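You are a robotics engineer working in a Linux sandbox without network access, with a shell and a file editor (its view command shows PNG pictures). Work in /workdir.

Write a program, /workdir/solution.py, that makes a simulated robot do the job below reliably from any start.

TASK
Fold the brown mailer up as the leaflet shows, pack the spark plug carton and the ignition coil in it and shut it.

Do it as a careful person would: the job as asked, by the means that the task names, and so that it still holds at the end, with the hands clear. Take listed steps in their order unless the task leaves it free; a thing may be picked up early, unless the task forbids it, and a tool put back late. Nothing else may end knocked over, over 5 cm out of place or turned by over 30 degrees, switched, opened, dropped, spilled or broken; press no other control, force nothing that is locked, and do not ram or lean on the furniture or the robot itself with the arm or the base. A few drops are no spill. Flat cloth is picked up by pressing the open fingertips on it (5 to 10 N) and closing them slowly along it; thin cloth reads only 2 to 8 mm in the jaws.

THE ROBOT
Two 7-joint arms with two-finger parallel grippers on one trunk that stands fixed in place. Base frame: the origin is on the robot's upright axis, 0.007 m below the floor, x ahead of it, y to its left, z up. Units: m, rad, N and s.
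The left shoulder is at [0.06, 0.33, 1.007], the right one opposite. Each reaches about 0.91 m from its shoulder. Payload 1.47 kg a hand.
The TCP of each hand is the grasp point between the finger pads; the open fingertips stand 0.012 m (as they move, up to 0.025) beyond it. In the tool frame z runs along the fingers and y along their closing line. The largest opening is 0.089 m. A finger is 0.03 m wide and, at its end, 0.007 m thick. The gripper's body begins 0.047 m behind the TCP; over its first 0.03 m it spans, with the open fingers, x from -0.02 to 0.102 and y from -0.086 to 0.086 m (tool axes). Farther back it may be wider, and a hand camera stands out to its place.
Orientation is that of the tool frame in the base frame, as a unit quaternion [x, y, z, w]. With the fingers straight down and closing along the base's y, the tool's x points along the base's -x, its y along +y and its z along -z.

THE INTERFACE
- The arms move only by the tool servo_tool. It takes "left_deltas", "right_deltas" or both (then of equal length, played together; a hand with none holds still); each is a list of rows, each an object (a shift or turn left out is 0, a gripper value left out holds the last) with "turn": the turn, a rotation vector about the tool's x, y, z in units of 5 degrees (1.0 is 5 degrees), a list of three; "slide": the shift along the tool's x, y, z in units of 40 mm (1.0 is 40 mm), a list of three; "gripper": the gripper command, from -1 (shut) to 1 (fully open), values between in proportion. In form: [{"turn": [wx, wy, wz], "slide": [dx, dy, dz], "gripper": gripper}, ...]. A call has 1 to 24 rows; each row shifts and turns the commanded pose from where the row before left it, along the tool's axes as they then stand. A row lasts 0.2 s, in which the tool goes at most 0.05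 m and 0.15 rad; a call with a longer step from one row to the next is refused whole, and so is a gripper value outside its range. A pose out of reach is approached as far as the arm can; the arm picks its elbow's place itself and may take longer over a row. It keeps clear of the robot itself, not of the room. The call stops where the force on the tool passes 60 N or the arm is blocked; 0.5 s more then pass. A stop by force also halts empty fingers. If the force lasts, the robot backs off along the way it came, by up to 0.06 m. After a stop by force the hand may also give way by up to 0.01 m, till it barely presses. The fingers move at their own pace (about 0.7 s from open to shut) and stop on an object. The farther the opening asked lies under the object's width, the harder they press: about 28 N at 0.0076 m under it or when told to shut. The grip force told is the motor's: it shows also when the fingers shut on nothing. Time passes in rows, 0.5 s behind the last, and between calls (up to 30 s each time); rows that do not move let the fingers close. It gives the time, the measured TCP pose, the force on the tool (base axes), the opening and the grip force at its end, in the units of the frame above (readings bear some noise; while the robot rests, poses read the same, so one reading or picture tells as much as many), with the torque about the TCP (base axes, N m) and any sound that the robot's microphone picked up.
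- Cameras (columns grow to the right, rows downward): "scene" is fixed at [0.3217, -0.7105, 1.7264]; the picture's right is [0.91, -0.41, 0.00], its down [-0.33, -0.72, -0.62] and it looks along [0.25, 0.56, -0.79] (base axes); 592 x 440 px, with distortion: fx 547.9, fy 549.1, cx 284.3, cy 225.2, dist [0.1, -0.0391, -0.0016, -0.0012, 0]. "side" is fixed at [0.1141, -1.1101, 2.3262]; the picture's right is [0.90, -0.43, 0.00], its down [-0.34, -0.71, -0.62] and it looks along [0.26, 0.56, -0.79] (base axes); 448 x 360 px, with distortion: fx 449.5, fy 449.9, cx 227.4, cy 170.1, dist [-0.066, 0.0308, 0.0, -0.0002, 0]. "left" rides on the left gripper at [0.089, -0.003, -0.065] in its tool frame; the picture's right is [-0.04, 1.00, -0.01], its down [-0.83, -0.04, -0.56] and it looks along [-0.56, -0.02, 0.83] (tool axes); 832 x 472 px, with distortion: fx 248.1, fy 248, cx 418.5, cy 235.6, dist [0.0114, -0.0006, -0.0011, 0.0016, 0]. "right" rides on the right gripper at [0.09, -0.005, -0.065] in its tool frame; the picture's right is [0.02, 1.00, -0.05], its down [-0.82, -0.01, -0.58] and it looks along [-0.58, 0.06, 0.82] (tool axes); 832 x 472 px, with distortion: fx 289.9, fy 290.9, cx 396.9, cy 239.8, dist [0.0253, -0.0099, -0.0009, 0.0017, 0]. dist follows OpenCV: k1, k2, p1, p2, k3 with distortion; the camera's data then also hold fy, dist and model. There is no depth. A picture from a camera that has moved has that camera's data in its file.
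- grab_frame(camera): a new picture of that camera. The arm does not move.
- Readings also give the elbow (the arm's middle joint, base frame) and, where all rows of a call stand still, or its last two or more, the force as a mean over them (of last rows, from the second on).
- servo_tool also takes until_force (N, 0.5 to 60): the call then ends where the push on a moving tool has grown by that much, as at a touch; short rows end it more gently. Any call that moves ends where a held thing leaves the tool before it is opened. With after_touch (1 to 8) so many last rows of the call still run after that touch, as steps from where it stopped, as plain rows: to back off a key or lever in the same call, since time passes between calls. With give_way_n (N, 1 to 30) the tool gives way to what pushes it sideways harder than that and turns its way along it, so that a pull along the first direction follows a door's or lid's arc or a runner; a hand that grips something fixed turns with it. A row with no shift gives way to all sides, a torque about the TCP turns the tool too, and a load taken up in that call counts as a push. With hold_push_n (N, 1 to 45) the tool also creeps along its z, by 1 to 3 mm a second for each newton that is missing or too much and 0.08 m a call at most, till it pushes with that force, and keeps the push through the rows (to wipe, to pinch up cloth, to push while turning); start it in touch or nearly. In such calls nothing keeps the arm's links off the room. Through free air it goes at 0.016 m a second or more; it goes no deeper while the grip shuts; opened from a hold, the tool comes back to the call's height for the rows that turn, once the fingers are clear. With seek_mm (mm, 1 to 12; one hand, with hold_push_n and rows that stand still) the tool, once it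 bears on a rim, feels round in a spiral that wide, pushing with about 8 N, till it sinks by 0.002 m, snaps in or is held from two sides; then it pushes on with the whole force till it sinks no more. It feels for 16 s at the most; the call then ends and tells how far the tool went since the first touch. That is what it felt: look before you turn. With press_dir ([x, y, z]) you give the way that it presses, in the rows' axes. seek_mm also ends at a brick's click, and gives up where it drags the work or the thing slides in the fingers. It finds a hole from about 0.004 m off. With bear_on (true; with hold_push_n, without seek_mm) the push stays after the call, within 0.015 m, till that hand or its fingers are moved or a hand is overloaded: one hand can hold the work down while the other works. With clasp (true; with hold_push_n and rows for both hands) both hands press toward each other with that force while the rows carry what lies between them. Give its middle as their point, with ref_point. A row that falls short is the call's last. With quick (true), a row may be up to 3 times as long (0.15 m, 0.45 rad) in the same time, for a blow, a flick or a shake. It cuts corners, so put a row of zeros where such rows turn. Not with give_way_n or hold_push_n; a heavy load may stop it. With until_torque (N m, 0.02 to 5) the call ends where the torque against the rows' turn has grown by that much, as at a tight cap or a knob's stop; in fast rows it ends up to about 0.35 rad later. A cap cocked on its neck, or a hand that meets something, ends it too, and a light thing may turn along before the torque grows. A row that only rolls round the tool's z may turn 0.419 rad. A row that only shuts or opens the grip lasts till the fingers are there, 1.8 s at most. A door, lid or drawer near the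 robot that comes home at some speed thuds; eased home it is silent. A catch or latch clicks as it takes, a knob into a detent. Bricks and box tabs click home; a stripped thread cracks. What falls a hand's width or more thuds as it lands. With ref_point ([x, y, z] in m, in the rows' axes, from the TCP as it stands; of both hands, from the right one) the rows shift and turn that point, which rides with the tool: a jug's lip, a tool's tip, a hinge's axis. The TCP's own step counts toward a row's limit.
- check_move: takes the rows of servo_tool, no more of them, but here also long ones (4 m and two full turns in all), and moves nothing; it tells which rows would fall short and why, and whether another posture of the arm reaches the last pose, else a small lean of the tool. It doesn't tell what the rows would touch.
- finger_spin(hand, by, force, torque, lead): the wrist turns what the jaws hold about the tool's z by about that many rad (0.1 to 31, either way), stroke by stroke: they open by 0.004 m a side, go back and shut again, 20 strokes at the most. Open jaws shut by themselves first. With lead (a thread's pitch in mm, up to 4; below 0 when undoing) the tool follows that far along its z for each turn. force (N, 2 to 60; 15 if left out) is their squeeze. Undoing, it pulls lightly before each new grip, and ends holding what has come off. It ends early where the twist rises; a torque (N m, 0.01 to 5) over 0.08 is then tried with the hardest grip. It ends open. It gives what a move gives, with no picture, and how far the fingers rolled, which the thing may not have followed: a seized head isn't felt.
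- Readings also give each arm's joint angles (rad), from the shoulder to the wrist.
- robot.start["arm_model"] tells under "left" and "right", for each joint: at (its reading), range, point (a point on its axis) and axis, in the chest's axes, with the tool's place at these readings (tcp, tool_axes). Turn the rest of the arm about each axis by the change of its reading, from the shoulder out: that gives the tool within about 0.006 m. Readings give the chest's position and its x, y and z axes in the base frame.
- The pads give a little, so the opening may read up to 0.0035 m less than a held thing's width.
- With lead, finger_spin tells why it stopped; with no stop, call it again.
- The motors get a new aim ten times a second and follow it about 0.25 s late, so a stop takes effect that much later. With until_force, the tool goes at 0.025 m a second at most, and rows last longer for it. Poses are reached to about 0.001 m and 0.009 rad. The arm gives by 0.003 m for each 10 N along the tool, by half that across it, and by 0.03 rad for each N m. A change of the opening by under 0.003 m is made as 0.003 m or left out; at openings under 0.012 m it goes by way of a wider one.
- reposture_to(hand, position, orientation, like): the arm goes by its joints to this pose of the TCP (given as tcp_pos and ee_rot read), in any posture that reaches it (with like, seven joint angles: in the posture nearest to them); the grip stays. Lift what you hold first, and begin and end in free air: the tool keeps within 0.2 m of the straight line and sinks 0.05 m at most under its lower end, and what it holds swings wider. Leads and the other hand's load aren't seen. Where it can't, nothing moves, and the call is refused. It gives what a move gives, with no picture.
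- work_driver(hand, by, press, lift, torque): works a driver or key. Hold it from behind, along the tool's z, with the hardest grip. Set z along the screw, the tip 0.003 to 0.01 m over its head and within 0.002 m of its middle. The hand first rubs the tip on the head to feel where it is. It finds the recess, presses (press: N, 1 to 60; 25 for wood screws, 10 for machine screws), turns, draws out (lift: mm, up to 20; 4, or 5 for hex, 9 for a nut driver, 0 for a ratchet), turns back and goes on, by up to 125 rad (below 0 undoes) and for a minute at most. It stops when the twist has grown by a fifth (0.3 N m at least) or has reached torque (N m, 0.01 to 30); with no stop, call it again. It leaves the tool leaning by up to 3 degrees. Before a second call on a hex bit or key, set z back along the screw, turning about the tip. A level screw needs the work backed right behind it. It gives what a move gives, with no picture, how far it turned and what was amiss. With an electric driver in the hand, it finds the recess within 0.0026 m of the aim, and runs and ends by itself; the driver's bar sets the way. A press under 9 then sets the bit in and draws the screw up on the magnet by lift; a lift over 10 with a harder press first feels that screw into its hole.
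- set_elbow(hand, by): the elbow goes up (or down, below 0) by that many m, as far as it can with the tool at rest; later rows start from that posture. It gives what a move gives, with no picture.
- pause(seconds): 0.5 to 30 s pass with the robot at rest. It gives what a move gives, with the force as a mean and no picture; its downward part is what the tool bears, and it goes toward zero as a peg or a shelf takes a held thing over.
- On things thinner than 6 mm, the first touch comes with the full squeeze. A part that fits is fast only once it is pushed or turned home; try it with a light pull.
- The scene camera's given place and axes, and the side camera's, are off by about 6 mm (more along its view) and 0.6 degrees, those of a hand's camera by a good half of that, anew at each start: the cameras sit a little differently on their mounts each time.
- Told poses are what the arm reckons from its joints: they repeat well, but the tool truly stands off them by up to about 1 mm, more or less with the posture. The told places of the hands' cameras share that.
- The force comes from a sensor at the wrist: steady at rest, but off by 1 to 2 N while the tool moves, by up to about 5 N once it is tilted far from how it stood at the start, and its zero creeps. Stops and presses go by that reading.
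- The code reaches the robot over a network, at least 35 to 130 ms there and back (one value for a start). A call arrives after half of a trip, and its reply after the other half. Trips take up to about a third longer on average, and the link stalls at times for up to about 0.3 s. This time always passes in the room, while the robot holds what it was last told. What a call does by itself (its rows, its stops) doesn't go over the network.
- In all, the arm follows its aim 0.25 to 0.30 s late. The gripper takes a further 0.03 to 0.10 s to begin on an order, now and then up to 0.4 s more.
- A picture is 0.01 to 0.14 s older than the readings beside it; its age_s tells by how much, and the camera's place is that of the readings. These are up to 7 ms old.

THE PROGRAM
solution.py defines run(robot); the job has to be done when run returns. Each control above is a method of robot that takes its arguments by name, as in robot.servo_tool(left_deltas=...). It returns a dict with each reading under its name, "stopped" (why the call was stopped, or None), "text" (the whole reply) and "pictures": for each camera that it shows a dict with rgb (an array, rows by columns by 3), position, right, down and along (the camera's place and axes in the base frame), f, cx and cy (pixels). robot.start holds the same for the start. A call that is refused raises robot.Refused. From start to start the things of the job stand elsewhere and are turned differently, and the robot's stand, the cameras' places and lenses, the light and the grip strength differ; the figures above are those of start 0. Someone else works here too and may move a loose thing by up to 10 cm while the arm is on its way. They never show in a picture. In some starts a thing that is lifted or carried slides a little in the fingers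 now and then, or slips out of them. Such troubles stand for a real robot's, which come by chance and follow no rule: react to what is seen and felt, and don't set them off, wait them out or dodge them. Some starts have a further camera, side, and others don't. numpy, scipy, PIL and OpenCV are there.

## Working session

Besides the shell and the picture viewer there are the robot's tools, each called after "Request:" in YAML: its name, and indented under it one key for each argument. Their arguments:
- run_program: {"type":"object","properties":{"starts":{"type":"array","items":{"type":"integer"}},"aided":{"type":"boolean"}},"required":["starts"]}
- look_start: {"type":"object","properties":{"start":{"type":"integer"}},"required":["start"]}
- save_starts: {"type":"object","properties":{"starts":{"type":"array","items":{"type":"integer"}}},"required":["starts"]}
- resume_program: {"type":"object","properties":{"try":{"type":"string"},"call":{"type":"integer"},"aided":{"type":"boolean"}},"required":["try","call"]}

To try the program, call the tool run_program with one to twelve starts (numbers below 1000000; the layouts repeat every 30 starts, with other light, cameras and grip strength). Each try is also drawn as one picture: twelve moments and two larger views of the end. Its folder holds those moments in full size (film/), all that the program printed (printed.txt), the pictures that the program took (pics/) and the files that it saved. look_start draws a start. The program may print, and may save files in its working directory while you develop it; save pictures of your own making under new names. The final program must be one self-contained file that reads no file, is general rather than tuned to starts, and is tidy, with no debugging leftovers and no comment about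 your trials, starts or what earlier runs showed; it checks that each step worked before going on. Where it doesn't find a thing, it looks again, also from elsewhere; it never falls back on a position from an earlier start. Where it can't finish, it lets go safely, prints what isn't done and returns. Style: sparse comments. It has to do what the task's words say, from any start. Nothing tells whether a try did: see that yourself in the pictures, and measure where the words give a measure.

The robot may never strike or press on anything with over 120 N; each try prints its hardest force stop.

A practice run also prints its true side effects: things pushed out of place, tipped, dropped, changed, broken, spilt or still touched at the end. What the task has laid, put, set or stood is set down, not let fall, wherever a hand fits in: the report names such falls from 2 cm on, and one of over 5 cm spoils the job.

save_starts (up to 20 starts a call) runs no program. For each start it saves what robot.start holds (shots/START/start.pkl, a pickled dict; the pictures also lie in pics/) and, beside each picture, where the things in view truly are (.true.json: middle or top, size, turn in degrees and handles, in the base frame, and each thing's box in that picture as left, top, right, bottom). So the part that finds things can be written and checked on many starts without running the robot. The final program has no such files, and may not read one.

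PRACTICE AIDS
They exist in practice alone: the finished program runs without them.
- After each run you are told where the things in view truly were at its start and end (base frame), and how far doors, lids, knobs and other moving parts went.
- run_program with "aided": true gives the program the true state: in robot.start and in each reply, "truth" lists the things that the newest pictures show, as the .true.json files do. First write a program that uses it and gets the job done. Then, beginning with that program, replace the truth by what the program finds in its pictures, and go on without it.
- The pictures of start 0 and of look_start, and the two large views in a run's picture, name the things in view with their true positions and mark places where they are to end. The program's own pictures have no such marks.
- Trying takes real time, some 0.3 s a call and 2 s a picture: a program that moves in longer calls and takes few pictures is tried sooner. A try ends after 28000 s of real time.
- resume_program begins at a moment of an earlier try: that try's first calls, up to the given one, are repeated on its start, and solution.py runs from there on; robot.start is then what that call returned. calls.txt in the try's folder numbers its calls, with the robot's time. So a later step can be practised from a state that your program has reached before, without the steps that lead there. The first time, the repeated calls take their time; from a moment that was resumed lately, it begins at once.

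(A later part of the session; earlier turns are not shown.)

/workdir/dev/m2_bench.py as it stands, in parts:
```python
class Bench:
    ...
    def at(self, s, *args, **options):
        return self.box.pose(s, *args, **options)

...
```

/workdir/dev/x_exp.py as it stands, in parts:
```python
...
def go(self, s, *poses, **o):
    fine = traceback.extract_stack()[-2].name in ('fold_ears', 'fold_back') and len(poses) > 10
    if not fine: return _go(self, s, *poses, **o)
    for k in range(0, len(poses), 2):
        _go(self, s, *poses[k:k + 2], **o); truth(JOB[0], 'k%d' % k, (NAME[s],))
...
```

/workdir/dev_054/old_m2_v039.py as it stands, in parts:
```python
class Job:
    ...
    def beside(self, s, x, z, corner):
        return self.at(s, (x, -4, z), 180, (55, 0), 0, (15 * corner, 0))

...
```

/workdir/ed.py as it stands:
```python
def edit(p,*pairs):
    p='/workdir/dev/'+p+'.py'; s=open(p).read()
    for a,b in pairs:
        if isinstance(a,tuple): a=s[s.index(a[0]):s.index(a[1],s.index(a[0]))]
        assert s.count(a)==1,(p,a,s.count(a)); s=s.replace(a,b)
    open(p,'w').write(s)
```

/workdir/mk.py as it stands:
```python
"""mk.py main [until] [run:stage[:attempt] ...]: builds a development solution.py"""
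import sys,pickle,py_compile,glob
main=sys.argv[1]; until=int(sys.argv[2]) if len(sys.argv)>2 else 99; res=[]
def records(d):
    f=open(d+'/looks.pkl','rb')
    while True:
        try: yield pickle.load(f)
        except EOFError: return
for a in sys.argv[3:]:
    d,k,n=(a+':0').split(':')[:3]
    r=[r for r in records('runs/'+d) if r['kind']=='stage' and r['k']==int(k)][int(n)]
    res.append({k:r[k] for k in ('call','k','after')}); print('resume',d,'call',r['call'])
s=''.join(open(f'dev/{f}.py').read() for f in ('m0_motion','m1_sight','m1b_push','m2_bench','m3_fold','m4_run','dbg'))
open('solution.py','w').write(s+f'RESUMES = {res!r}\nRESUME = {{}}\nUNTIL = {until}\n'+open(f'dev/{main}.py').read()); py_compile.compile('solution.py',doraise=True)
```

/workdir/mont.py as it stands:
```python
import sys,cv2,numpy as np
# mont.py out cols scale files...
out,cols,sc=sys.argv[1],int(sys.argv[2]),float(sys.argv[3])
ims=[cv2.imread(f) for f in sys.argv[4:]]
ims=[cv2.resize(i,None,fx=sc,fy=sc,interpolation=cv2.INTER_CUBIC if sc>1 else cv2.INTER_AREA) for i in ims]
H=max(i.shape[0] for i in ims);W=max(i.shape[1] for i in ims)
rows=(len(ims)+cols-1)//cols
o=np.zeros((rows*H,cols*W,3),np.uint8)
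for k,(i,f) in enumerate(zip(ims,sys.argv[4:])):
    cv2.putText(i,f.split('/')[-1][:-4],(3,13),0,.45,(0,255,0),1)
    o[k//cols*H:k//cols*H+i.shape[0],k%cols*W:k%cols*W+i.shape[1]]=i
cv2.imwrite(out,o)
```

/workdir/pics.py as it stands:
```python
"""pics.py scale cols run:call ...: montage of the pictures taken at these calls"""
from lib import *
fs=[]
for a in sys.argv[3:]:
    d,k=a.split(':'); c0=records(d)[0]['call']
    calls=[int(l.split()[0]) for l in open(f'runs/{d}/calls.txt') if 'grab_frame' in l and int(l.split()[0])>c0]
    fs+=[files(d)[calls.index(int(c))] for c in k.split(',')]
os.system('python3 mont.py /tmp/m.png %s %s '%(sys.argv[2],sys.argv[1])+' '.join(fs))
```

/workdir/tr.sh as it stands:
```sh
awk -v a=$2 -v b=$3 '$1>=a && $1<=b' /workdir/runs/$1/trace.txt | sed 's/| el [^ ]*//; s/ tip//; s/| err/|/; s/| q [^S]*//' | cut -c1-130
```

Request:
resume_program:
  try: "054_start119"
  call: 252
  aided: true

```text
start 119: the program ran to its end; ended at 534 s after 119 calls; force stops 0; side effects: none; picture: runs/059_start119/film.png
truly, at the start (base frame, m): brown mailer middle [0.597, -0.024, 0.74], turned -151.0 degrees; spark plug carton middle [0.687, -0.374, 0.751], turned -3.0 degrees; brown mailer inside top [0.598, -0.028, 0.741], turned -151.0 degrees; ignition coil middle [0.588, 0.223, 0.749], turned -57.0 degrees; brown mailer right lid wing middle [0.59, -0.219, 0.74], turned to 0.0 degrees (shut 90.0, open 0.0); brown mailer front wall middle [0.556, 0.048, 0.74], turned to 0.0 degrees (shut 90.0, open 0.0); brown mailer right front ear middle [0.459, -0.006, 0.74], turned to -0.0 degrees (shut 90.0, open 0.0); brown mailer right back ear middle [0.539, -0.15, 0.74], turned to 0.0 degrees (shut 90.0,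 open 0.0); brown mailer tuck flap middle [0.715, -0.238, 0.74], turned to -0.0 degrees (shut 90.0, open 0.0); brown mailer lid middle [0.677, -0.169, 0.74], turned to -0.0 degrees (shut 90.0, open 0.0); brown mailer left front ear middle [0.654, 0.101, 0.74], turned to -0.0 degrees (shut 90.0, open 0.0); brown mailer right inner wall middle [0.442, -0.11, 0.74], turned to -0.0 degrees (shut 90.0, open 0.0); brown mailer right wall top middle [0.468, -0.096, 0.74], turned to -0.0 degrees (shut 90.0, open 0.0); brown mailer right outer wall middle [0.494, -0.081, 0.74], turned to -0.0 degrees (shut 90.0, open 0.0); brown mailer back wall middle [0.637, -0.098, 0.74], turned to -0.0 degrees (shut 90.0, open 0.0); brown mailer left outer wall middle [0.699, 0.032, 0.74], turned to -0.0 degrees (shut 90.0, open 0.0)
truly, at the end (base frame, m): brown mailer middle [0.55, -0.053, 0.741], turned -87.0 degrees; spark plug carton middle [0.687, -0.374, 0.751], turned -3.0 degrees; brown mailer inside top [0.554, -0.053, 0.742], turned -87.0 degrees; ignition coil middle [0.584, 0.342, 0.749], turned -45.0 degrees; brown mailer right lid wing middle [0.618, -0.149, 0.852], turned to 0.0 degrees (shut 90.0, open 0.0); brown mailer left lid wing middle [0.609, 0.05, 0.85], turned to 0.1 degrees (shut 90.0, open 0.0); brown mailer tuck flap middle [0.618, -0.048, 0.928], turned to 0.7 degrees (shut 90.0, open 0.0); brown mailer lid middle [0.614, -0.049, 0.85], turned to -0.2 degrees (shut 90.0, open 0.0); brown mailer right front ear middle [0.522, -0.14, 0.768], turned to 91.9 degrees (shut 90.0, open 0.0); brown mailer left front ear middle [0.478, 0.052, 0.765], turned to -27.4 degrees (shut 90.0, open 0.0); brown mailer right back ear middle [0.588, -0.142, 0.769], turned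 to 80.3 degrees (shut 90.0, open 0.0); brown mailer left back ear middle [0.612, 0.06, 0.765], turned to -21.7 degrees (shut 90.0, open 0.0); brown mailer right wall top middle [0.557, -0.2, 0.74], turned to 1.0 degrees (shut 90.0, open 0.0); brown mailer left wall top middle [0.544, 0.094, 0.74], turned to -0.0 degrees (shut 90.0, open 0.0); brown mailer left inner wall middle [0.542, 0.123, 0.74], turned to 0.1 degrees (shut 90.0, open 0.0); brown mailer right inner wall middle [0.559, -0.23, 0.74], turned to 0.8 degrees (shut 90.0, open 0.0)
truly, parts that move: brown mailer right lid wing turns from 90 (shut) to 0 (open) degrees: 0 at the start, 0 to 0 on the way, 0 at the end; brown mailer front wall turns from 90 (shut) to 0 (open) degrees: 0 at the start, 0 to 153.9 on the way, 89.3 at the end; brown mailer right front ear turns from 90 (shut) to 0 (open) degrees: -0 at the start, -52.1 to 158.4 on the way, 91.9 at the end; brown mailer right back ear turns from 90 (shut) to 0 (open) degrees: 0 at the start, -44.5 to 140.8 on the way, 80.3 at the end; brown mailer tuck flap turns from 90 (shut) to 0 (open) degrees: -0 at the start, -0.1 to 0.7 on the way, 0.7 at the end; brown mailer lid turns from 90 (shut) to 0 (open) degrees: -0 at the start, -1.1 to 12.1 on the way, -0.2 at the end; brown mailer left front ear turns from 90 (shut) to 0 (open) degrees: -0 at the start, -52.1 to -0 on the way, -27.4 at the end; brown mailer right inner wall turns from 90 (shut) to 0 (open) degrees: -0 at the start, -0 to 6.1 on the way, 0.8 at the end
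fold the right ears: the mailer has moved
The mailer is folded, packed and shut.
```

```bash
cd /workdir && grep " k[0-9]\|b120" runs/058_start116/log.txt | cut -c1-100; head -28 runs/059_start119/log.txt | tail -22 | cut -c1-120; c=$(grep " k0 " runs/059_start119/log.txt | tail -1 | awk '{print $2}'); ./tr.sh 059_start119 $((c-3)) $((c+14)); python3 pics.py .6 3 059_start119:$((c-4)),$c,$((c+2)),$((c+4)),$((c+6)),$((c+8))
```

```text
   k0 219 off [-1.0, 1.2, 2.0] 0.0 1 bw=46
   k2 221 off [-1.0, 1.2, 8.0] 0.0 4 bw=58 l=4 low=2
   k4 223 off [-1.0, 1.2, 11.0] 0.0 5 bw=70 l=6
   k6 225 off [-1.0, 1.2, 12.0] 0.0 6 bw=84
   k8 227 off [-1.0, 1.2, 2.0] 0.0 1 bw=98
   k10 229 off [-1.0, 1.2, 0.0] 0.0  bw=111 low=-0
   b120 231 off [-1.0, 1.2, 0.0] 0.0  
   k0 281 off [-0.9, -0.0, 0.4] -0.1  rbe=22
   k2 283 off [-0.9, -0.0, 0.4] -0.1  rbe=39
   k4 285 off [-0.9, -0.0, 1.4] -0.1 1 rbe=60 row=-4
   k6 287 off [-0.9, -1.0, 0.4] -0.1  bw=92 rbe=92 row=-0
   k8 289 off [-0.9, -1.0, 0.4] -0.1  bw=89 rbe=110
   k10 291 off [-0.9, -1.0, 0.4] -0.1  bw=86 rbe=130
   k12 293 off [-0.9, -1.0, 0.4] -0.1  bw=83 rbe=141
   look 1 201/10 297 off [-0.2, -0.9, 0.4] -0.4  rbe=80
   k0 300 off [-0.2, -0.9, 0.4] -0.4  rfe=24
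   k2 302 off [-0.2, 0.1, 2.4] -0.4 1 rfe=35 row=-6 rwt=3
   k4 304 off [-0.1, 1.1, 6.4] 0.6 4 low=4 rfe=39 riw=4 row=-18 rwt=9
   k6 306 off [-3.8, 9.3, 6.4] 2.6 4 fw=110 rfe=43
   k8 308 off [-5.7, 12.4, 7.4] 3.6 5 rfe=47
   k10 310 off [-10.6, 14.6, 3.4] 3.6 2 fw=81 low=1 rfe=145 riw=1 row=-5 rwt=0
   k12 312 off [-10.6, 14.6, 3.4] 3.6  fw=72 liw=2 low=-3 rfe=155
   look 27 118/12 316 off [2.1, -0.1, 3.4] -0.2 1 low=-1 rfe=92
FAILED 316 the mailer has moved
   failed 317 off [2.1, -0.1, 3.4] -0.2 1 
STAGE 4' fold the right ears call 329 t 480.8
   look 3 238/0 331 off [0.3, 0.8, 2.4] 0.3 1 
   measure rbe 86
   measure rfe 112/92
298 443.3 r 125.6 -63.4 25.2 | -0.8 0.6 0.6 -0 -0 -0 | F -4.4 1.7 -1.0 | w 0.0 
299 444.4 r 126.0 -51.1 24.8 | -0.7 0.3 0.2 0 -0 -0 | F -4.1 1.4 -0.7 | w 0.0 
301 445.6 r 122.2 -37.4 25.9 | 0.9 0.9 1.3 -0 -0 0 | F -1.5 -0.2 0.7 | w 0.0 
303 446.7 r 118.6 -27.1 27.3 | 8.1 1.7 2.4 -1 -1 0 | F 7.2 -3.4 4.8 | w 0.0 
305 447.9 r 107.8 -21.2 27.7 | 11.0 3.7 2.6 -1 -1 -0 | F 10.0 -1.0 3.7 | w 0.0 
307 449.1 r 104.0 -17.4 28.5 | 18.3 5.5 3.1 -1 -2 0 | F 18.8 -2.0 6.6 | w 0.0 
309 450.2 r 73.2 -24.6 26.8 | 0.6 1.5 1.3 0 -0 -0 | F -2.4 2.7 -0.8 | w 0.0 
311 451.2 r 68.1 -28.9 26.6 | 0.8 1.7 1.1 0 -0 -0 | F -1.0 3.8 -0.1 | w 0.0 
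314 457.8 r 127.7 0.7 78.3 | -0.7 0.7 0.7 0 0 0 | F -4.5 1.9 -0.9 | w 0.0 
```

View /tmp/m.png

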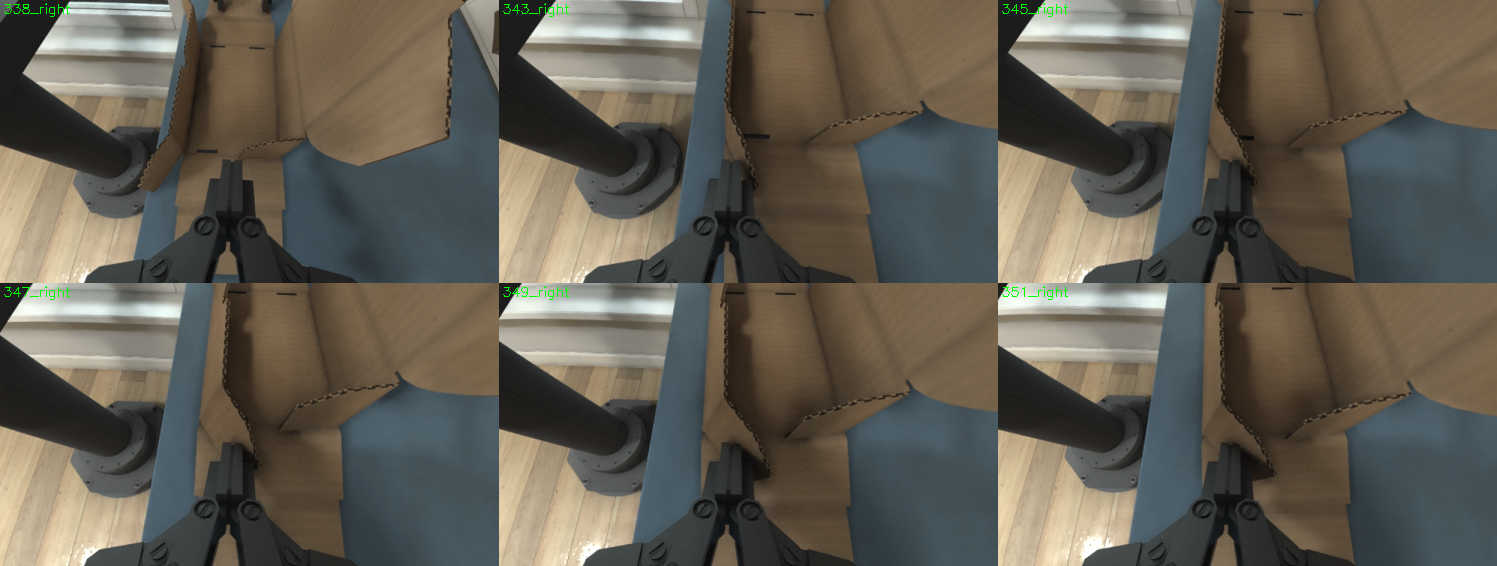

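```bash
cd /workdir && python3 - <<'E'
from ed import edit
edit('m3_fold',
("radius = np.interp(angle, (90, 140), (31, 38))","radius = np.interp(angle, (65, 95, 140), (42, 32, 38))"),
("at(118, 105, 37), at(118, 64, 37))","at(120, 105, 37), at(122, 64, 37))"))
E
python3 mk.py x_exp -1 054_start119:4 054_start23:6:1
```

```text
resume 054_start119 call 252
resume 054_start23 call 368
```

Request:
resume_program:
  try: "054_start119"
  call: 252
  aided: true

```text
start 119: the program ran to its end; ended at 476 s after 72 calls; force stops 0; side effects: none; picture: runs/060_start119/film.png
truly, at the start (base frame, m): brown mailer middle [0.597, -0.024, 0.74], turned -151.0 degrees; spark plug carton middle [0.687, -0.374, 0.751], turned -3.0 degrees; brown mailer inside top [0.598, -0.028, 0.741], turned -151.0 degrees; ignition coil middle [0.588, 0.223, 0.749], turned -57.0 degrees; brown mailer right lid wing middle [0.59, -0.219, 0.74], turned to 0.0 degrees (shut 90.0, open 0.0); brown mailer front wall middle [0.556, 0.048, 0.74], turned to 0.0 degrees (shut 90.0, open 0.0); brown mailer right front ear middle [0.459, -0.006, 0.74], turned to -0.0 degrees (shut 90.0, open 0.0); brown mailer right back ear middle [0.539, -0.15, 0.74], turned to 0.0 degrees (shut 90.0, open 0.0); brown mailer tuck flap middle [0.715, -0.238, 0.74], turned to -0.0 degrees (shut 90.0, open 0.0); brown mailer lid middle [0.677, -0.169, 0.74], turned to -0.0 degrees (shut 90.0, open 0.0); brown mailer left front ear middle [0.654, 0.101, 0.74], turned to -0.0 degrees (shut 90.0, open 0.0); brown mailer right inner wall middle [0.442, -0.11, 0.74], turned to -0.0 degrees (shut 90.0, open 0.0); brown mailer right wall top middle [0.468, -0.096, 0.74], turned to -0.0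 degrees (shut 90.0, open 0.0); brown mailer right outer wall middle [0.494, -0.081, 0.74], turned to -0.0 degrees (shut 90.0, open 0.0); brown mailer back wall middle [0.637, -0.098, 0.74], turned to -0.0 degrees (shut 90.0, open 0.0); brown mailer left outer wall middle [0.699, 0.032, 0.74], turned to -0.0 degrees (shut 90.0, open 0.0)
truly, at the end (base frame, m): brown mailer middle [0.551, -0.052, 0.74], turned -88.0 degrees; spark plug carton middle [0.687, -0.374, 0.751], turned -3.0 degrees; brown mailer inside top [0.555, -0.052, 0.741], turned -88.0 degrees; ignition coil middle [0.584, 0.342, 0.749], turned -45.0 degrees; brown mailer left lid wing middle [0.622, 0.051, 0.849], turned to 0.1 degrees (shut 90.0, open 0.0); brown mailer right lid wing middle [0.63, -0.149, 0.849], turned to 0.0 degrees (shut 90.0, open 0.0); brown mailer tuck flap middle [0.639, -0.049, 0.925], turned to 0.7 degrees (shut 90.0, open 0.0); brown mailer lid middle [0.626, -0.049, 0.848], turned to -0.5 degrees (shut 90.0, open 0.0); brown mailer right front ear middle [0.519, -0.144, 0.768], turned to 81.0 degrees (shut 90.0, open 0.0); brown mailer left front ear middle [0.476, 0.054, 0.764], turned to -27.5 degrees (shut 90.0, open 0.0); brown mailer right back ear middle [0.591, -0.142, 0.769], turned to 79.9 degrees (shut 90.0, open 0.0); brown mailer left back ear middle [0.616, 0.06, 0.764], turned to -21.9 degrees (shut 90.0, open 0.0); brown mailer left wall top middle [0.546, 0.095, 0.74], turned to -0.2 degrees (shut 90.0, open 0.0); brown mailer left inner wall middle [0.544, 0.124, 0.74], turned to 0.2 degrees (shut 90.0, open 0.0); brown mailer right wall top middle [0.557, -0.199, 0.74], turned to 0.4 degrees (shut 90.0, open 0.0); brown mailer right inner wall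 middle [0.558, -0.229, 0.74], turned to 0.4 degrees (shut 90.0, open 0.0)
truly, parts that move: brown mailer right lid wing turns from 90 (shut) to 0 (open) degrees: 0 at the start, 0 to 0 on the way, 0 at the end; brown mailer front wall turns from 90 (shut) to 0 (open) degrees: 0 at the start, 0 to 90.9 on the way, 85.3 at the end; brown mailer right front ear turns from 90 (shut) to 0 (open) degrees: -0 at the start, -27.5 to 141.4 on the way, 81 at the end; brown mailer right back ear turns from 90 (shut) to 0 (open) degrees: 0 at the start, -21.9 to 139.3 on the way, 79.9 at the end; brown mailer tuck flap turns from 90 (shut) to 0 (open) degrees: -0 at the start, -0 to 0.7 on the way, 0.7 at the end; brown mailer lid turns from 90 (shut) to 0 (open) degrees: -0 at the start, -0.5 to -0 on the way, -0.5 at the end; brown mailer left front ear turns from 90 (shut) to 0 (open) degrees: -0 at the start, -27.5 to -0 on the way, -27.5 at the end; brown mailer right inner wall turns from 90 (shut) to 0 (open) degrees: -0 at the start, -0 to 0.4 on the way, 0.4 at the end
The mailer is folded, packed and shut.
```

Request:
resume_program:
  try: "054_start23"
  call: 368
  aided: true

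```text
start 23: the program ran to its end; ended at 671 s after 48 calls; force stops 0; side effects: none; picture: runs/061_start23/film.png
truly, at the start (base frame, m): brown mailer middle [0.518, 0.278, 0.746], turned -56.0 degrees; spark plug carton middle [0.343, 0.642, 0.757], turned 69.0 degrees; brown mailer inside top [0.521, 0.28, 0.747], turned -56.0 degrees; ignition coil middle [0.841, 0.071, 0.755], turned 174.0 degrees; brown mailer left inner wall middle [0.419, 0.424, 0.746], turned to 0.0 degrees (shut 90.0, open 0.0); brown mailer left wall top middle [0.436, 0.399, 0.746], turned to 0.0 degrees (shut 90.0, open 0.0); brown mailer left front ear middle [0.388, 0.324, 0.746], turned to -0.0 degrees (shut 90.0, open 0.0); brown mailer left outer wall middle [0.452, 0.375, 0.746], turned to -0.0 degrees (shut 90.0, open 0.0); brown mailer left back ear middle [0.523, 0.416, 0.746], turned to 0.0 degrees (shut 90.0, open 0.0); brown mailer front wall middle [0.449, 0.231, 0.746], turned to 0.0 degrees (shut 90.0, open 0.0); brown mailer left lid wing middle [0.6, 0.454, 0.746], turned to 0.0 degrees (shut 90.0, open 0.0); brown mailer back wall middle [0.587, 0.325, 0.746], turned to -0.0 degrees (shut 90.0, open 0.0)
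truly, at the end (base frame, m): brown mailer middle [0.594, 0.215, 0.746], turned -81.0 degrees; spark plug carton middle [0.343, 0.642, 0.757], turned 69.0 degrees; brown mailer inside top [0.598, 0.216, 0.747], turned -81.0 degrees; ignition coil middle [0.489, 0.542, 0.755], turned 135.0 degrees; brown mailer left lid wing middle [0.639, 0.323, 0.857], turned to 0.2 degrees (shut 90.0, open 0.0); brown mailer tuck flap middle [0.658, 0.225, 0.934], turned to 1.1 degrees (shut 90.0, open 0.0); brown mailer right lid wing middle [0.671, 0.126, 0.857], turned to 0.0 degrees (shut 90.0, open 0.0); brown mailer left wall top middle [0.581, 0.301, 0.8], turned to 84.6 degrees (shut 90.0, open 0.0); brown mailer lid middle [0.655, 0.225, 0.855], turned to -0.2 degrees (shut 90.0, open 0.0); brown mailer left outer wall middle [0.58, 0.304, 0.773], turned to 89.5 degrees (shut 90.0, open 0.0); brown mailer left front ear middle [0.548, 0.296, 0.773], turned to 89.5 degrees (shut 90.0, open 0.0); brown mailer left inner wall middle [0.581, 0.298, 0.774], turned to 94.6 degrees (shut 90.0, open 0.0); brown mailer right front ear middle [0.576, 0.117, 0.773], turned to 73.5 degrees (shut 90.0, open 0.0); brown mailer left back ear middle [0.613, 0.306, 0.773], turned to 89.5 degrees (shut 90.0, open 0.0); brown mailer right back ear middle [0.641, 0.13, 0.773], turned to 79.2 degrees (shut 90.0, open 0.0); brown mailer right inner wall middle [0.622, 0.04, 0.746], turned to 0.7 degrees (shut 90.0, open 0.0)
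truly, parts that move: brown mailer left inner wall turns from 90 (shut) to 0 (open) degrees: 0 at the start, 0 to 119.9 on the way, 94.6 at the end; brown mailer left wall top turns from 90 (shut) to 0 (open) degrees: 0 at the start, -0.2 to 85.8 on the way, 84.6 at the end; brown mailer left front ear turns from 90 (shut) to 0 (open) degrees: -0 at the start, -0 to 102.4 on the way, 89.5 at the end; brown mailer left outer wall turns from 90 (shut) to 0 (open) degrees: -0 at the start, -0 to 90.9 on the way, 89.5 at the end; brown mailer left back ear turns from 90 (shut) to 0 (open) degrees: 0 at the start, 0 to 97.8 on the way, 89.5 at the end; brown mailer front wall turns from 90 (shut) to 0 (open) degrees: 0 at the start, 0 to 90.1 on the way, 87.3 at the end; brown mailer left lid wing turns from 90 (shut) to 0 (open) degrees: 0 at the start, 0 to 0.2 on the way, 0.2 at the end; brown mailer back wall turns from 90 (shut) to 0 (open) degrees: -0 at the start, -0 to 87.4 on the way, 87.4 at the end
The mailer is folded, packed and shut.
```

```bash
cd /workdir && grep " k[0-9]\|FAIL\|measure" runs/060_start119/log.txt | cut -c1-100; cut -c1-140 runs/061_start23/log.txt | head -30
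```

```text
   k0 281 off [-0.3, -0.5, 0.4] -0.0  rbe=21
   k2 283 off [-0.3, -0.5, 1.4] -0.0 1 rbe=41
   k4 285 off [-0.3, -0.5, 0.4] -0.0  rbe=66
   k6 287 off [-0.3, -0.5, 0.4] -0.0  rbe=91
   k8 289 off [-0.3, -0.5, 0.4] -0.0  rbe=108
   k10 291 off [-0.3, -0.5, 0.4] -0.0  rbe=129
   k12 293 off [-0.3, -0.5, 0.4] -0.0  bw=82 rbe=139
   k0 300 off [0.1, -0.6, 0.4] -0.4  rfe=22
   k2 302 off [0.1, -0.6, 0.4] -0.4  rfe=43
   k4 304 off [0.1, -0.6, 0.4] -0.4  rfe=67
   k6 306 off [0.1, -0.6, 0.4] -0.4  fw=88 rfe=90
   k8 308 off [0.1, -0.6, 0.4] -0.4  rfe=111
   k10 310 off [0.1, -0.6, 0.4] -0.4  rfe=133
   k12 312 off [0.1, -0.6, 0.4] -0.4  fw=86 rfe=141
   measure rbe 80/80
   measure rfe 80/81
STAGE 6 fold the left side wall call 368 t 598.1
   look 2 216/2 373 off [-0.5, 2.5, 0.9] -0.5  bw=83 fw=86 lfe=84 liw=71 lwt=39 rbe=80 rfe=79
   look 3 138/2 376 off [-0.4, 1.2, 0.9] 0.3  fw=90 lfe=87 low=51
   side up 380 off [4.7, 2.8, 0.9] -0.7  lbe=94 lfe=102 liw=68 low=91 lwt=69
   dragged 387 off [-1.1, 5.3, 0.9] 1.3  fw=87 lbe=90 lfe=90 liw=118 lwt=61
   pressed 391 off [-4.1, 4.6, 0.9] 1.3  liw=102 lwt=77
   dragged 396 off [-2.7, 9.5, 0.9] 3.3  liw=115 lwt=65
   pressed 400 off [-13.9, 7.4, 0.9] 2.3 1 liw=78 low=89 lwt=86
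   dragged 405 off [-2.7, 9.5, 0.9] 4.3  liw=111 lwt=69 rfe=74
  ! 659.4 ['heard: click, click']
   pressed 409 off [-5.8, 8.7, 0.9] 4.3  bw=87 liw=95 lwt=85
   look 17 498/0 416 off [-1.3, 1.9, 0.9] -0.4  
   measure low 90/90
```

```bash
cd /workdir && python3 - <<'E'
from ed import edit
edit('m3_fold',
("""                hands.go(s, beside(95, 64, -1), beside(86, 64, -1))
                hands.go(s, beside(88, 38, -1), speed=12, until_force=14 + 2 * extra)
""","""                hands.go(s, flat(102, 66), flat(82, 65))
                hands.go(s, flat(76, 36), speed=12, until_force=17 + 1.5 * extra)
"""),
("hands.go(s, beside(85, 66, -1), beside(112, 60, -1))","hands.go(s, flat(82, 67), flat(112, 62))"),
("""        hands.go(-s, *[self.on_front_wall""","""        flat = lambda x, z: self.at(s, (x, -4, z), 180, (73, 0), 0, -15)
        hands.go(-s, *[self.on_front_wall"""))
E
X="Fake.__init__=(lambda i:lambda s,n:(i(s,n),s.r.update(text=''))[0])(Fake.__init__)" python3 t_kin.py 0 3 5 7 15 23 28 29;  python3 mk.py x_all -2 054_start23:6:1
```

```text
0 t701 el 0:492
3 t705 el 8:500
5 t682 
7 t668 
15 t681 
23 t740 
28 t681 
29 t671 
resume 054_start23 call 368
```

Request:
resume_program:
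  try: "054_start23"
  call: 368
  aided: true

```text
start 23: the program ran to its end; ended at 779 s after 114 calls; force stops 0; side effects: none; picture: runs/062_start23/film.png
truly, at the start (base frame, m): brown mailer middle [0.518, 0.278, 0.746], turned -56.0 degrees; spark plug carton middle [0.343, 0.642, 0.757], turned 69.0 degrees; brown mailer inside top [0.521, 0.28, 0.747], turned -56.0 degrees; ignition coil middle [0.841, 0.071, 0.755], turned 174.0 degrees; brown mailer left inner wall middle [0.419, 0.424, 0.746], turned to 0.0 degrees (shut 90.0, open 0.0); brown mailer left wall top middle [0.436, 0.399, 0.746], turned to 0.0 degrees (shut 90.0, open 0.0); brown mailer left front ear middle [0.388, 0.324, 0.746], turned to -0.0 degrees (shut 90.0, open 0.0); brown mailer left outer wall middle [0.452, 0.375, 0.746], turned to -0.0 degrees (shut 90.0, open 0.0); brown mailer left back ear middle [0.523, 0.416, 0.746], turned to 0.0 degrees (shut 90.0, open 0.0); brown mailer front wall middle [0.449, 0.231, 0.746], turned to 0.0 degrees (shut 90.0, open 0.0); brown mailer left lid wing middle [0.6, 0.454, 0.746], turned to 0.0 degrees (shut 90.0, open 0.0); brown mailer back wall middle [0.587, 0.325, 0.746], turned to -0.0 degrees (shut 90.0, open 0.0)
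truly, at the end (base frame, m): brown mailer middle [0.584, 0.201, 0.746], turned -91.0 degrees; spark plug carton middle [0.343, 0.642, 0.757], turned 69.0 degrees; brown mailer inside top [0.588, 0.201, 0.747], turned -91.0 degrees; ignition coil middle [0.489, 0.542, 0.755], turned 135.0 degrees; brown mailer left lid wing middle [0.645, 0.301, 0.857], turned to 0.2 degrees (shut 90.0, open 0.0); brown mailer right lid wing middle [0.643, 0.101, 0.857], turned to 0.0 degrees (shut 90.0, open 0.0); brown mailer tuck flap middle [0.647, 0.201, 0.934], turned to 1.0 degrees (shut 90.0, open 0.0); brown mailer left wall top middle [0.585, 0.288, 0.801], turned to 81.0 degrees (shut 90.0, open 0.0); brown mailer lid middle [0.644, 0.201, 0.855], turned to -0.3 degrees (shut 90.0, open 0.0); brown mailer left outer wall middle [0.585, 0.291, 0.773], turned to 89.5 degrees (shut 90.0, open 0.0); brown mailer left inner wall middle [0.585, 0.285, 0.774], turned to 98.1 degrees (shut 90.0, open 0.0); brown mailer left front ear middle [0.553, 0.289, 0.771], turned to 89.5 degrees (shut 90.0, open 0.0); brown mailer right front ear middle [0.551, 0.11, 0.771], turned to 77.7 degrees (shut 90.0, open 0.0); brown mailer left back ear middle [0.617, 0.288, 0.772], turned to 89.5 degrees (shut 90.0, open 0.0); brown mailer right inner wall middle [0.582, 0.028, 0.759], turned to -0.2 degrees (shut 90.0, open 0.0); brown mailer right back ear middle [0.617, 0.106, 0.772], turned to 70.4 degrees (shut 90.0, open 0.0)
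truly, parts that move: brown mailer left inner wall turns from 90 (shut) to 0 (open) degrees: 0 at the start, 0 to 120.3 on the way, 98.1 at the end; brown mailer left wall top turns from 90 (shut) to 0 (open) degrees: 0 at the start, 0 to 81.1 on the way, 81 at the end; brown mailer left front ear turns from 90 (shut) to 0 (open) degrees: -0 at the start, -0 to 99.7 on the way, 89.5 at the end; brown mailer left outer wall turns from 90 (shut) to 0 (open) degrees: -0 at the start, -0 to 90.9 on the way, 89.5 at the end; brown mailer left back ear turns from 90 (shut) to 0 (open) degrees: 0 at the start, 0 to 92.7 on the way, 89.5 at the end; brown mailer front wall turns from 90 (shut) to 0 (open) degrees: 0 at the start, 0 to 90.3 on the way, 90 at the end; brown mailer left lid wing turns from 90 (shut) to 0 (open) degrees: 0 at the start, 0 to 0.2 on the way, 0.2 at the end; brown mailer back wall turns from 90 (shut) to 0 (open) degrees: -0 at the start, -0 to 88 on the way, 88 at the end
The mailer is folded, packed and shut.
```

```bash
cd /workdir && cut -c1-140 runs/062_start23/log.txt | head -30; for c in $(grep pressed runs/062_start23/log.txt | awk '{print $2-1}'); do ./tr.sh 062_start23 $c $c; done
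```

```text
STAGE 6 fold the left side wall call 368 t 598.1
   look 3 222/6 373 off [-0.2, 2.9, 0.9] -0.8  bw=83 fw=86 lfe=84 liw=71 lwt=39 rbe=80 rfe=79
   look 4 130/1 376 off [0.1, 1.0, 0.9] -0.3  fw=90 lfe=87 low=51
   side up 380 off [5.3, 2.5, 0.9] -1.3  lbe=93 lfe=100 low=91 lwt=68
   dragged 387 off [-1.5, 5.2, 0.9] 0.7  fw=87 lbe=90 lfe=90 liw=119 lwt=61
   pressed 391 off [-8.5, 4.8, 0.9] 0.7  liw=97 lwt=72
   dragged 396 off [-1.8, 12.2, 0.9] 2.7  liw=116 lwt=63 rfe=76
   pressed 400 off [-14.1, 10.3, 0.9] 1.7  liw=91 low=89 lwt=72
   dragged 405 off [-2.6, 14.3, 0.9] 4.7  liw=115 lwt=64 rfe=73
  ! 662.4 ['heard: click, click']
   pressed 409 off [-3.6, 14.4, 0.9] 4.7  bw=86 liw=98 lwt=81
   look 23 508/0 416 off [-1.2, 1.0, 0.9] -0.1  
   measure low 90/90
STAGE 7 fold the right side wall call 416 t 675.9
   look 1 469/0 419 off [-0.2, 1.6, 0.9] 0.0  
   look 1 313/2 422 off [0.1, -0.1, 0.9] -0.0  
   look 1 436/0 431 off [-0.8, 0.2, 0.9] -0.2  
   look 1 188/1 436 off [-0.3, 1.1, 0.9] -0.0  fw=90
   look 1 158/4 439 off [-0.1, 0.1, 0.9] -0.2  
   side up 445 off [-1.1, 0.1, 3.9] -0.2 2 rwt=24
   dragged 453 off [-2.1, 0.1, 0.9] -0.2  rfe=80
   pressed 457 off [-2.1, 1.1, 0.9] -0.2  
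   dragged 462 off [-4.1, 1.1, 0.9] -0.2  
   pressed 466 off [-4.1, 1.1, 0.9] -0.2  
   dragged 471 off [-4.1, 0.1, 0.9] -1.2  rbe=70 rfe=78
   pressed 475 off [-4.1, 0.1, 0.9] -1.2  
   look 5 424/0 482 off [-0.6, 0.1, 0.9] -0.3  
   measure row 92
390 635.8 l -74.0 -3.7 68.5 | -2.4 0.3 18.1 -1 0 0 | F 0.3 -0.4 2.8 | w 0.0 STOP 
399 649.2 l -71.5 -2.8 66.1 | 0.1 1.2 15.7 -0 -0 -0 | F -0.3 0.0 2.6 | w 0.0 STOP 
408 662.4 l -74.1 -2.6 70.0 | -2.5 1.4 19.6 -0 0 0 | F 0.8 0.6 1.7 | w 0.0 STOP 
456 735.9 r 71.1 -3.9 50.6 | -0.5 0.1 0.3 -0 0 0 | F -0.1 0.0 0.2 | w 0.0 
465 750.4 r 71.4 -4.0 49.9 | -0.2 -0.0 -0.5 0 -0 -0 | F 0.1 0.4 0.1 | w 0.0 
474 764.5 r 71.0 -5.0 50.4 | -0.6 -1.0 0.1 -0 0 -0 | F 0.6 -0.0 0.1 | w 0.0 
```

```bash
cd /workdir && awk '$1>=437 && $1<=446' runs/062_start23/trace.txt | cut -c1-150; c=$(grep "side up" runs/054_start53/log.txt | tail -1 | awk '{print $3}'); awk -v a=$((c-8)) -v b=$c '$1>=a && $1<=b' runs/054_start53/trace.txt | cut -c1-150; python3 pics.py .7 3 062_start23:438,444,445,481,482
```

```text
437 705.2 l tip -44.7 -56.6 28.2 | err 0.3 -0.4 0.2 0 -0 0 | F -0.0 -0.2 -0.1 | w 2.3 | q -0.0 0.3 0.2 2.2 0.2 0.6 1.6 | el 0.32  
440 708.2 l tip -50.3 -56.1 35.3 | err 0.1 0.1 0.1 -0 0 -0 | F 0.4 -0.1 -0.7 | w 2.3 | q -0.2 0.3 0.2 2.2 0.4 0.7 1.3 | el 0.34  
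440 708.2 r tip 235.2 -15.0 16.3 | err 0.6 -0.0 -0.2 0 0 0 | F 0.3 0.1 -0.1 | w 0.0 | q 0.0 0.6 0.3 1.9 1.2 0.8 -2.3 | el -0.31  
441 709.2 r tip 197.9 -14.8 16.4 | err -0.1 0.2 0.2 0 0 0 | F 0.1 0.2 0.0 | w 0.0 | q 0.1 0.7 0.3 1.9 1.2 0.7 -2.3 | el -0.30  
442 710.3 l tip -45.4 -55.9 27.9 | err -0.4 0.3 -0.1 -0 0 0 | F -0.4 -0.5 0.1 | w 2.3 | q -0.0 0.3 0.2 2.2 0.2 0.6 1.6 | el 0.32  
443 713.3 r tip 89.6 -14.8 96.3 | err 0.3 0.2 0.3 0 0 0 | F 0.1 -0.0 -0.2 | w 0.0 | q 0.6 0.6 0.1 1.6 0.5 0.7 -1.3 | el -0.21  
446 716.4 r tip 64.0 -11.8 66.0 | err -0.6 0.2 0.1 0 0 -0 | F 0.6 0.2 0.0 | w 0.0 | q 0.1 0.8 0.5 1.7 1.3 0.6 -2.2 | el -0.28  
395 629.0 l tip -44.1 -56.6 28.4 | err 0.9 -0.4 0.4 0 0 0 | F -0.0 -0.3 0.8 | w 2.5 | q 0.0 0.3 0.1 2.2 0.2 0.6 1.6 | el 0.32  
398 632.1 l tip -49.3 -56.1 35.3 | err 1.0 0.1 0.1 -0 0 -0 | F 0.5 -0.4 0.4 | w 2.5 | q -0.1 0.3 0.2 2.2 0.4 0.7 1.3 | el 0.34  
398 632.1 r tip 234.0 -15.5 16.2 | err -0.7 -0.5 -0.3 0 -0 -0 | F -0.6 0.3 0.7 | w 0.0 | q 0.0 0.6 0.3 1.9 1.2 0.8 -2.3 | el -0.31  
399 633.8 r tip 198.8 -14.4 16.0 | err 0.7 0.6 -0.2 0 -0 -0 | F -0.5 0.3 0.7 | w 0.0 | q 0.1 0.7 0.3 1.9 1.2 0.7 -2.3 | el -0.30  
400 634.8 l tip -44.4 -56.1 29.0 | err 0.6 0.1 1.0 -0 -0 0 | F -0.2 -0.6 0.4 | w 2.5 | q 0.0 0.3 0.1 2.2 0.2 0.6 1.6 | el 0.32  
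401 638.6 r tip 89.8 -15.2 96.2 | err 0.5 -0.2 0.2 -0 -0 0 | F 0.3 0.5 0.6 | w 0.0 | q 0.6 0.6 0.1 1.6 0.5 0.7 -1.3 | el -0.21  
```

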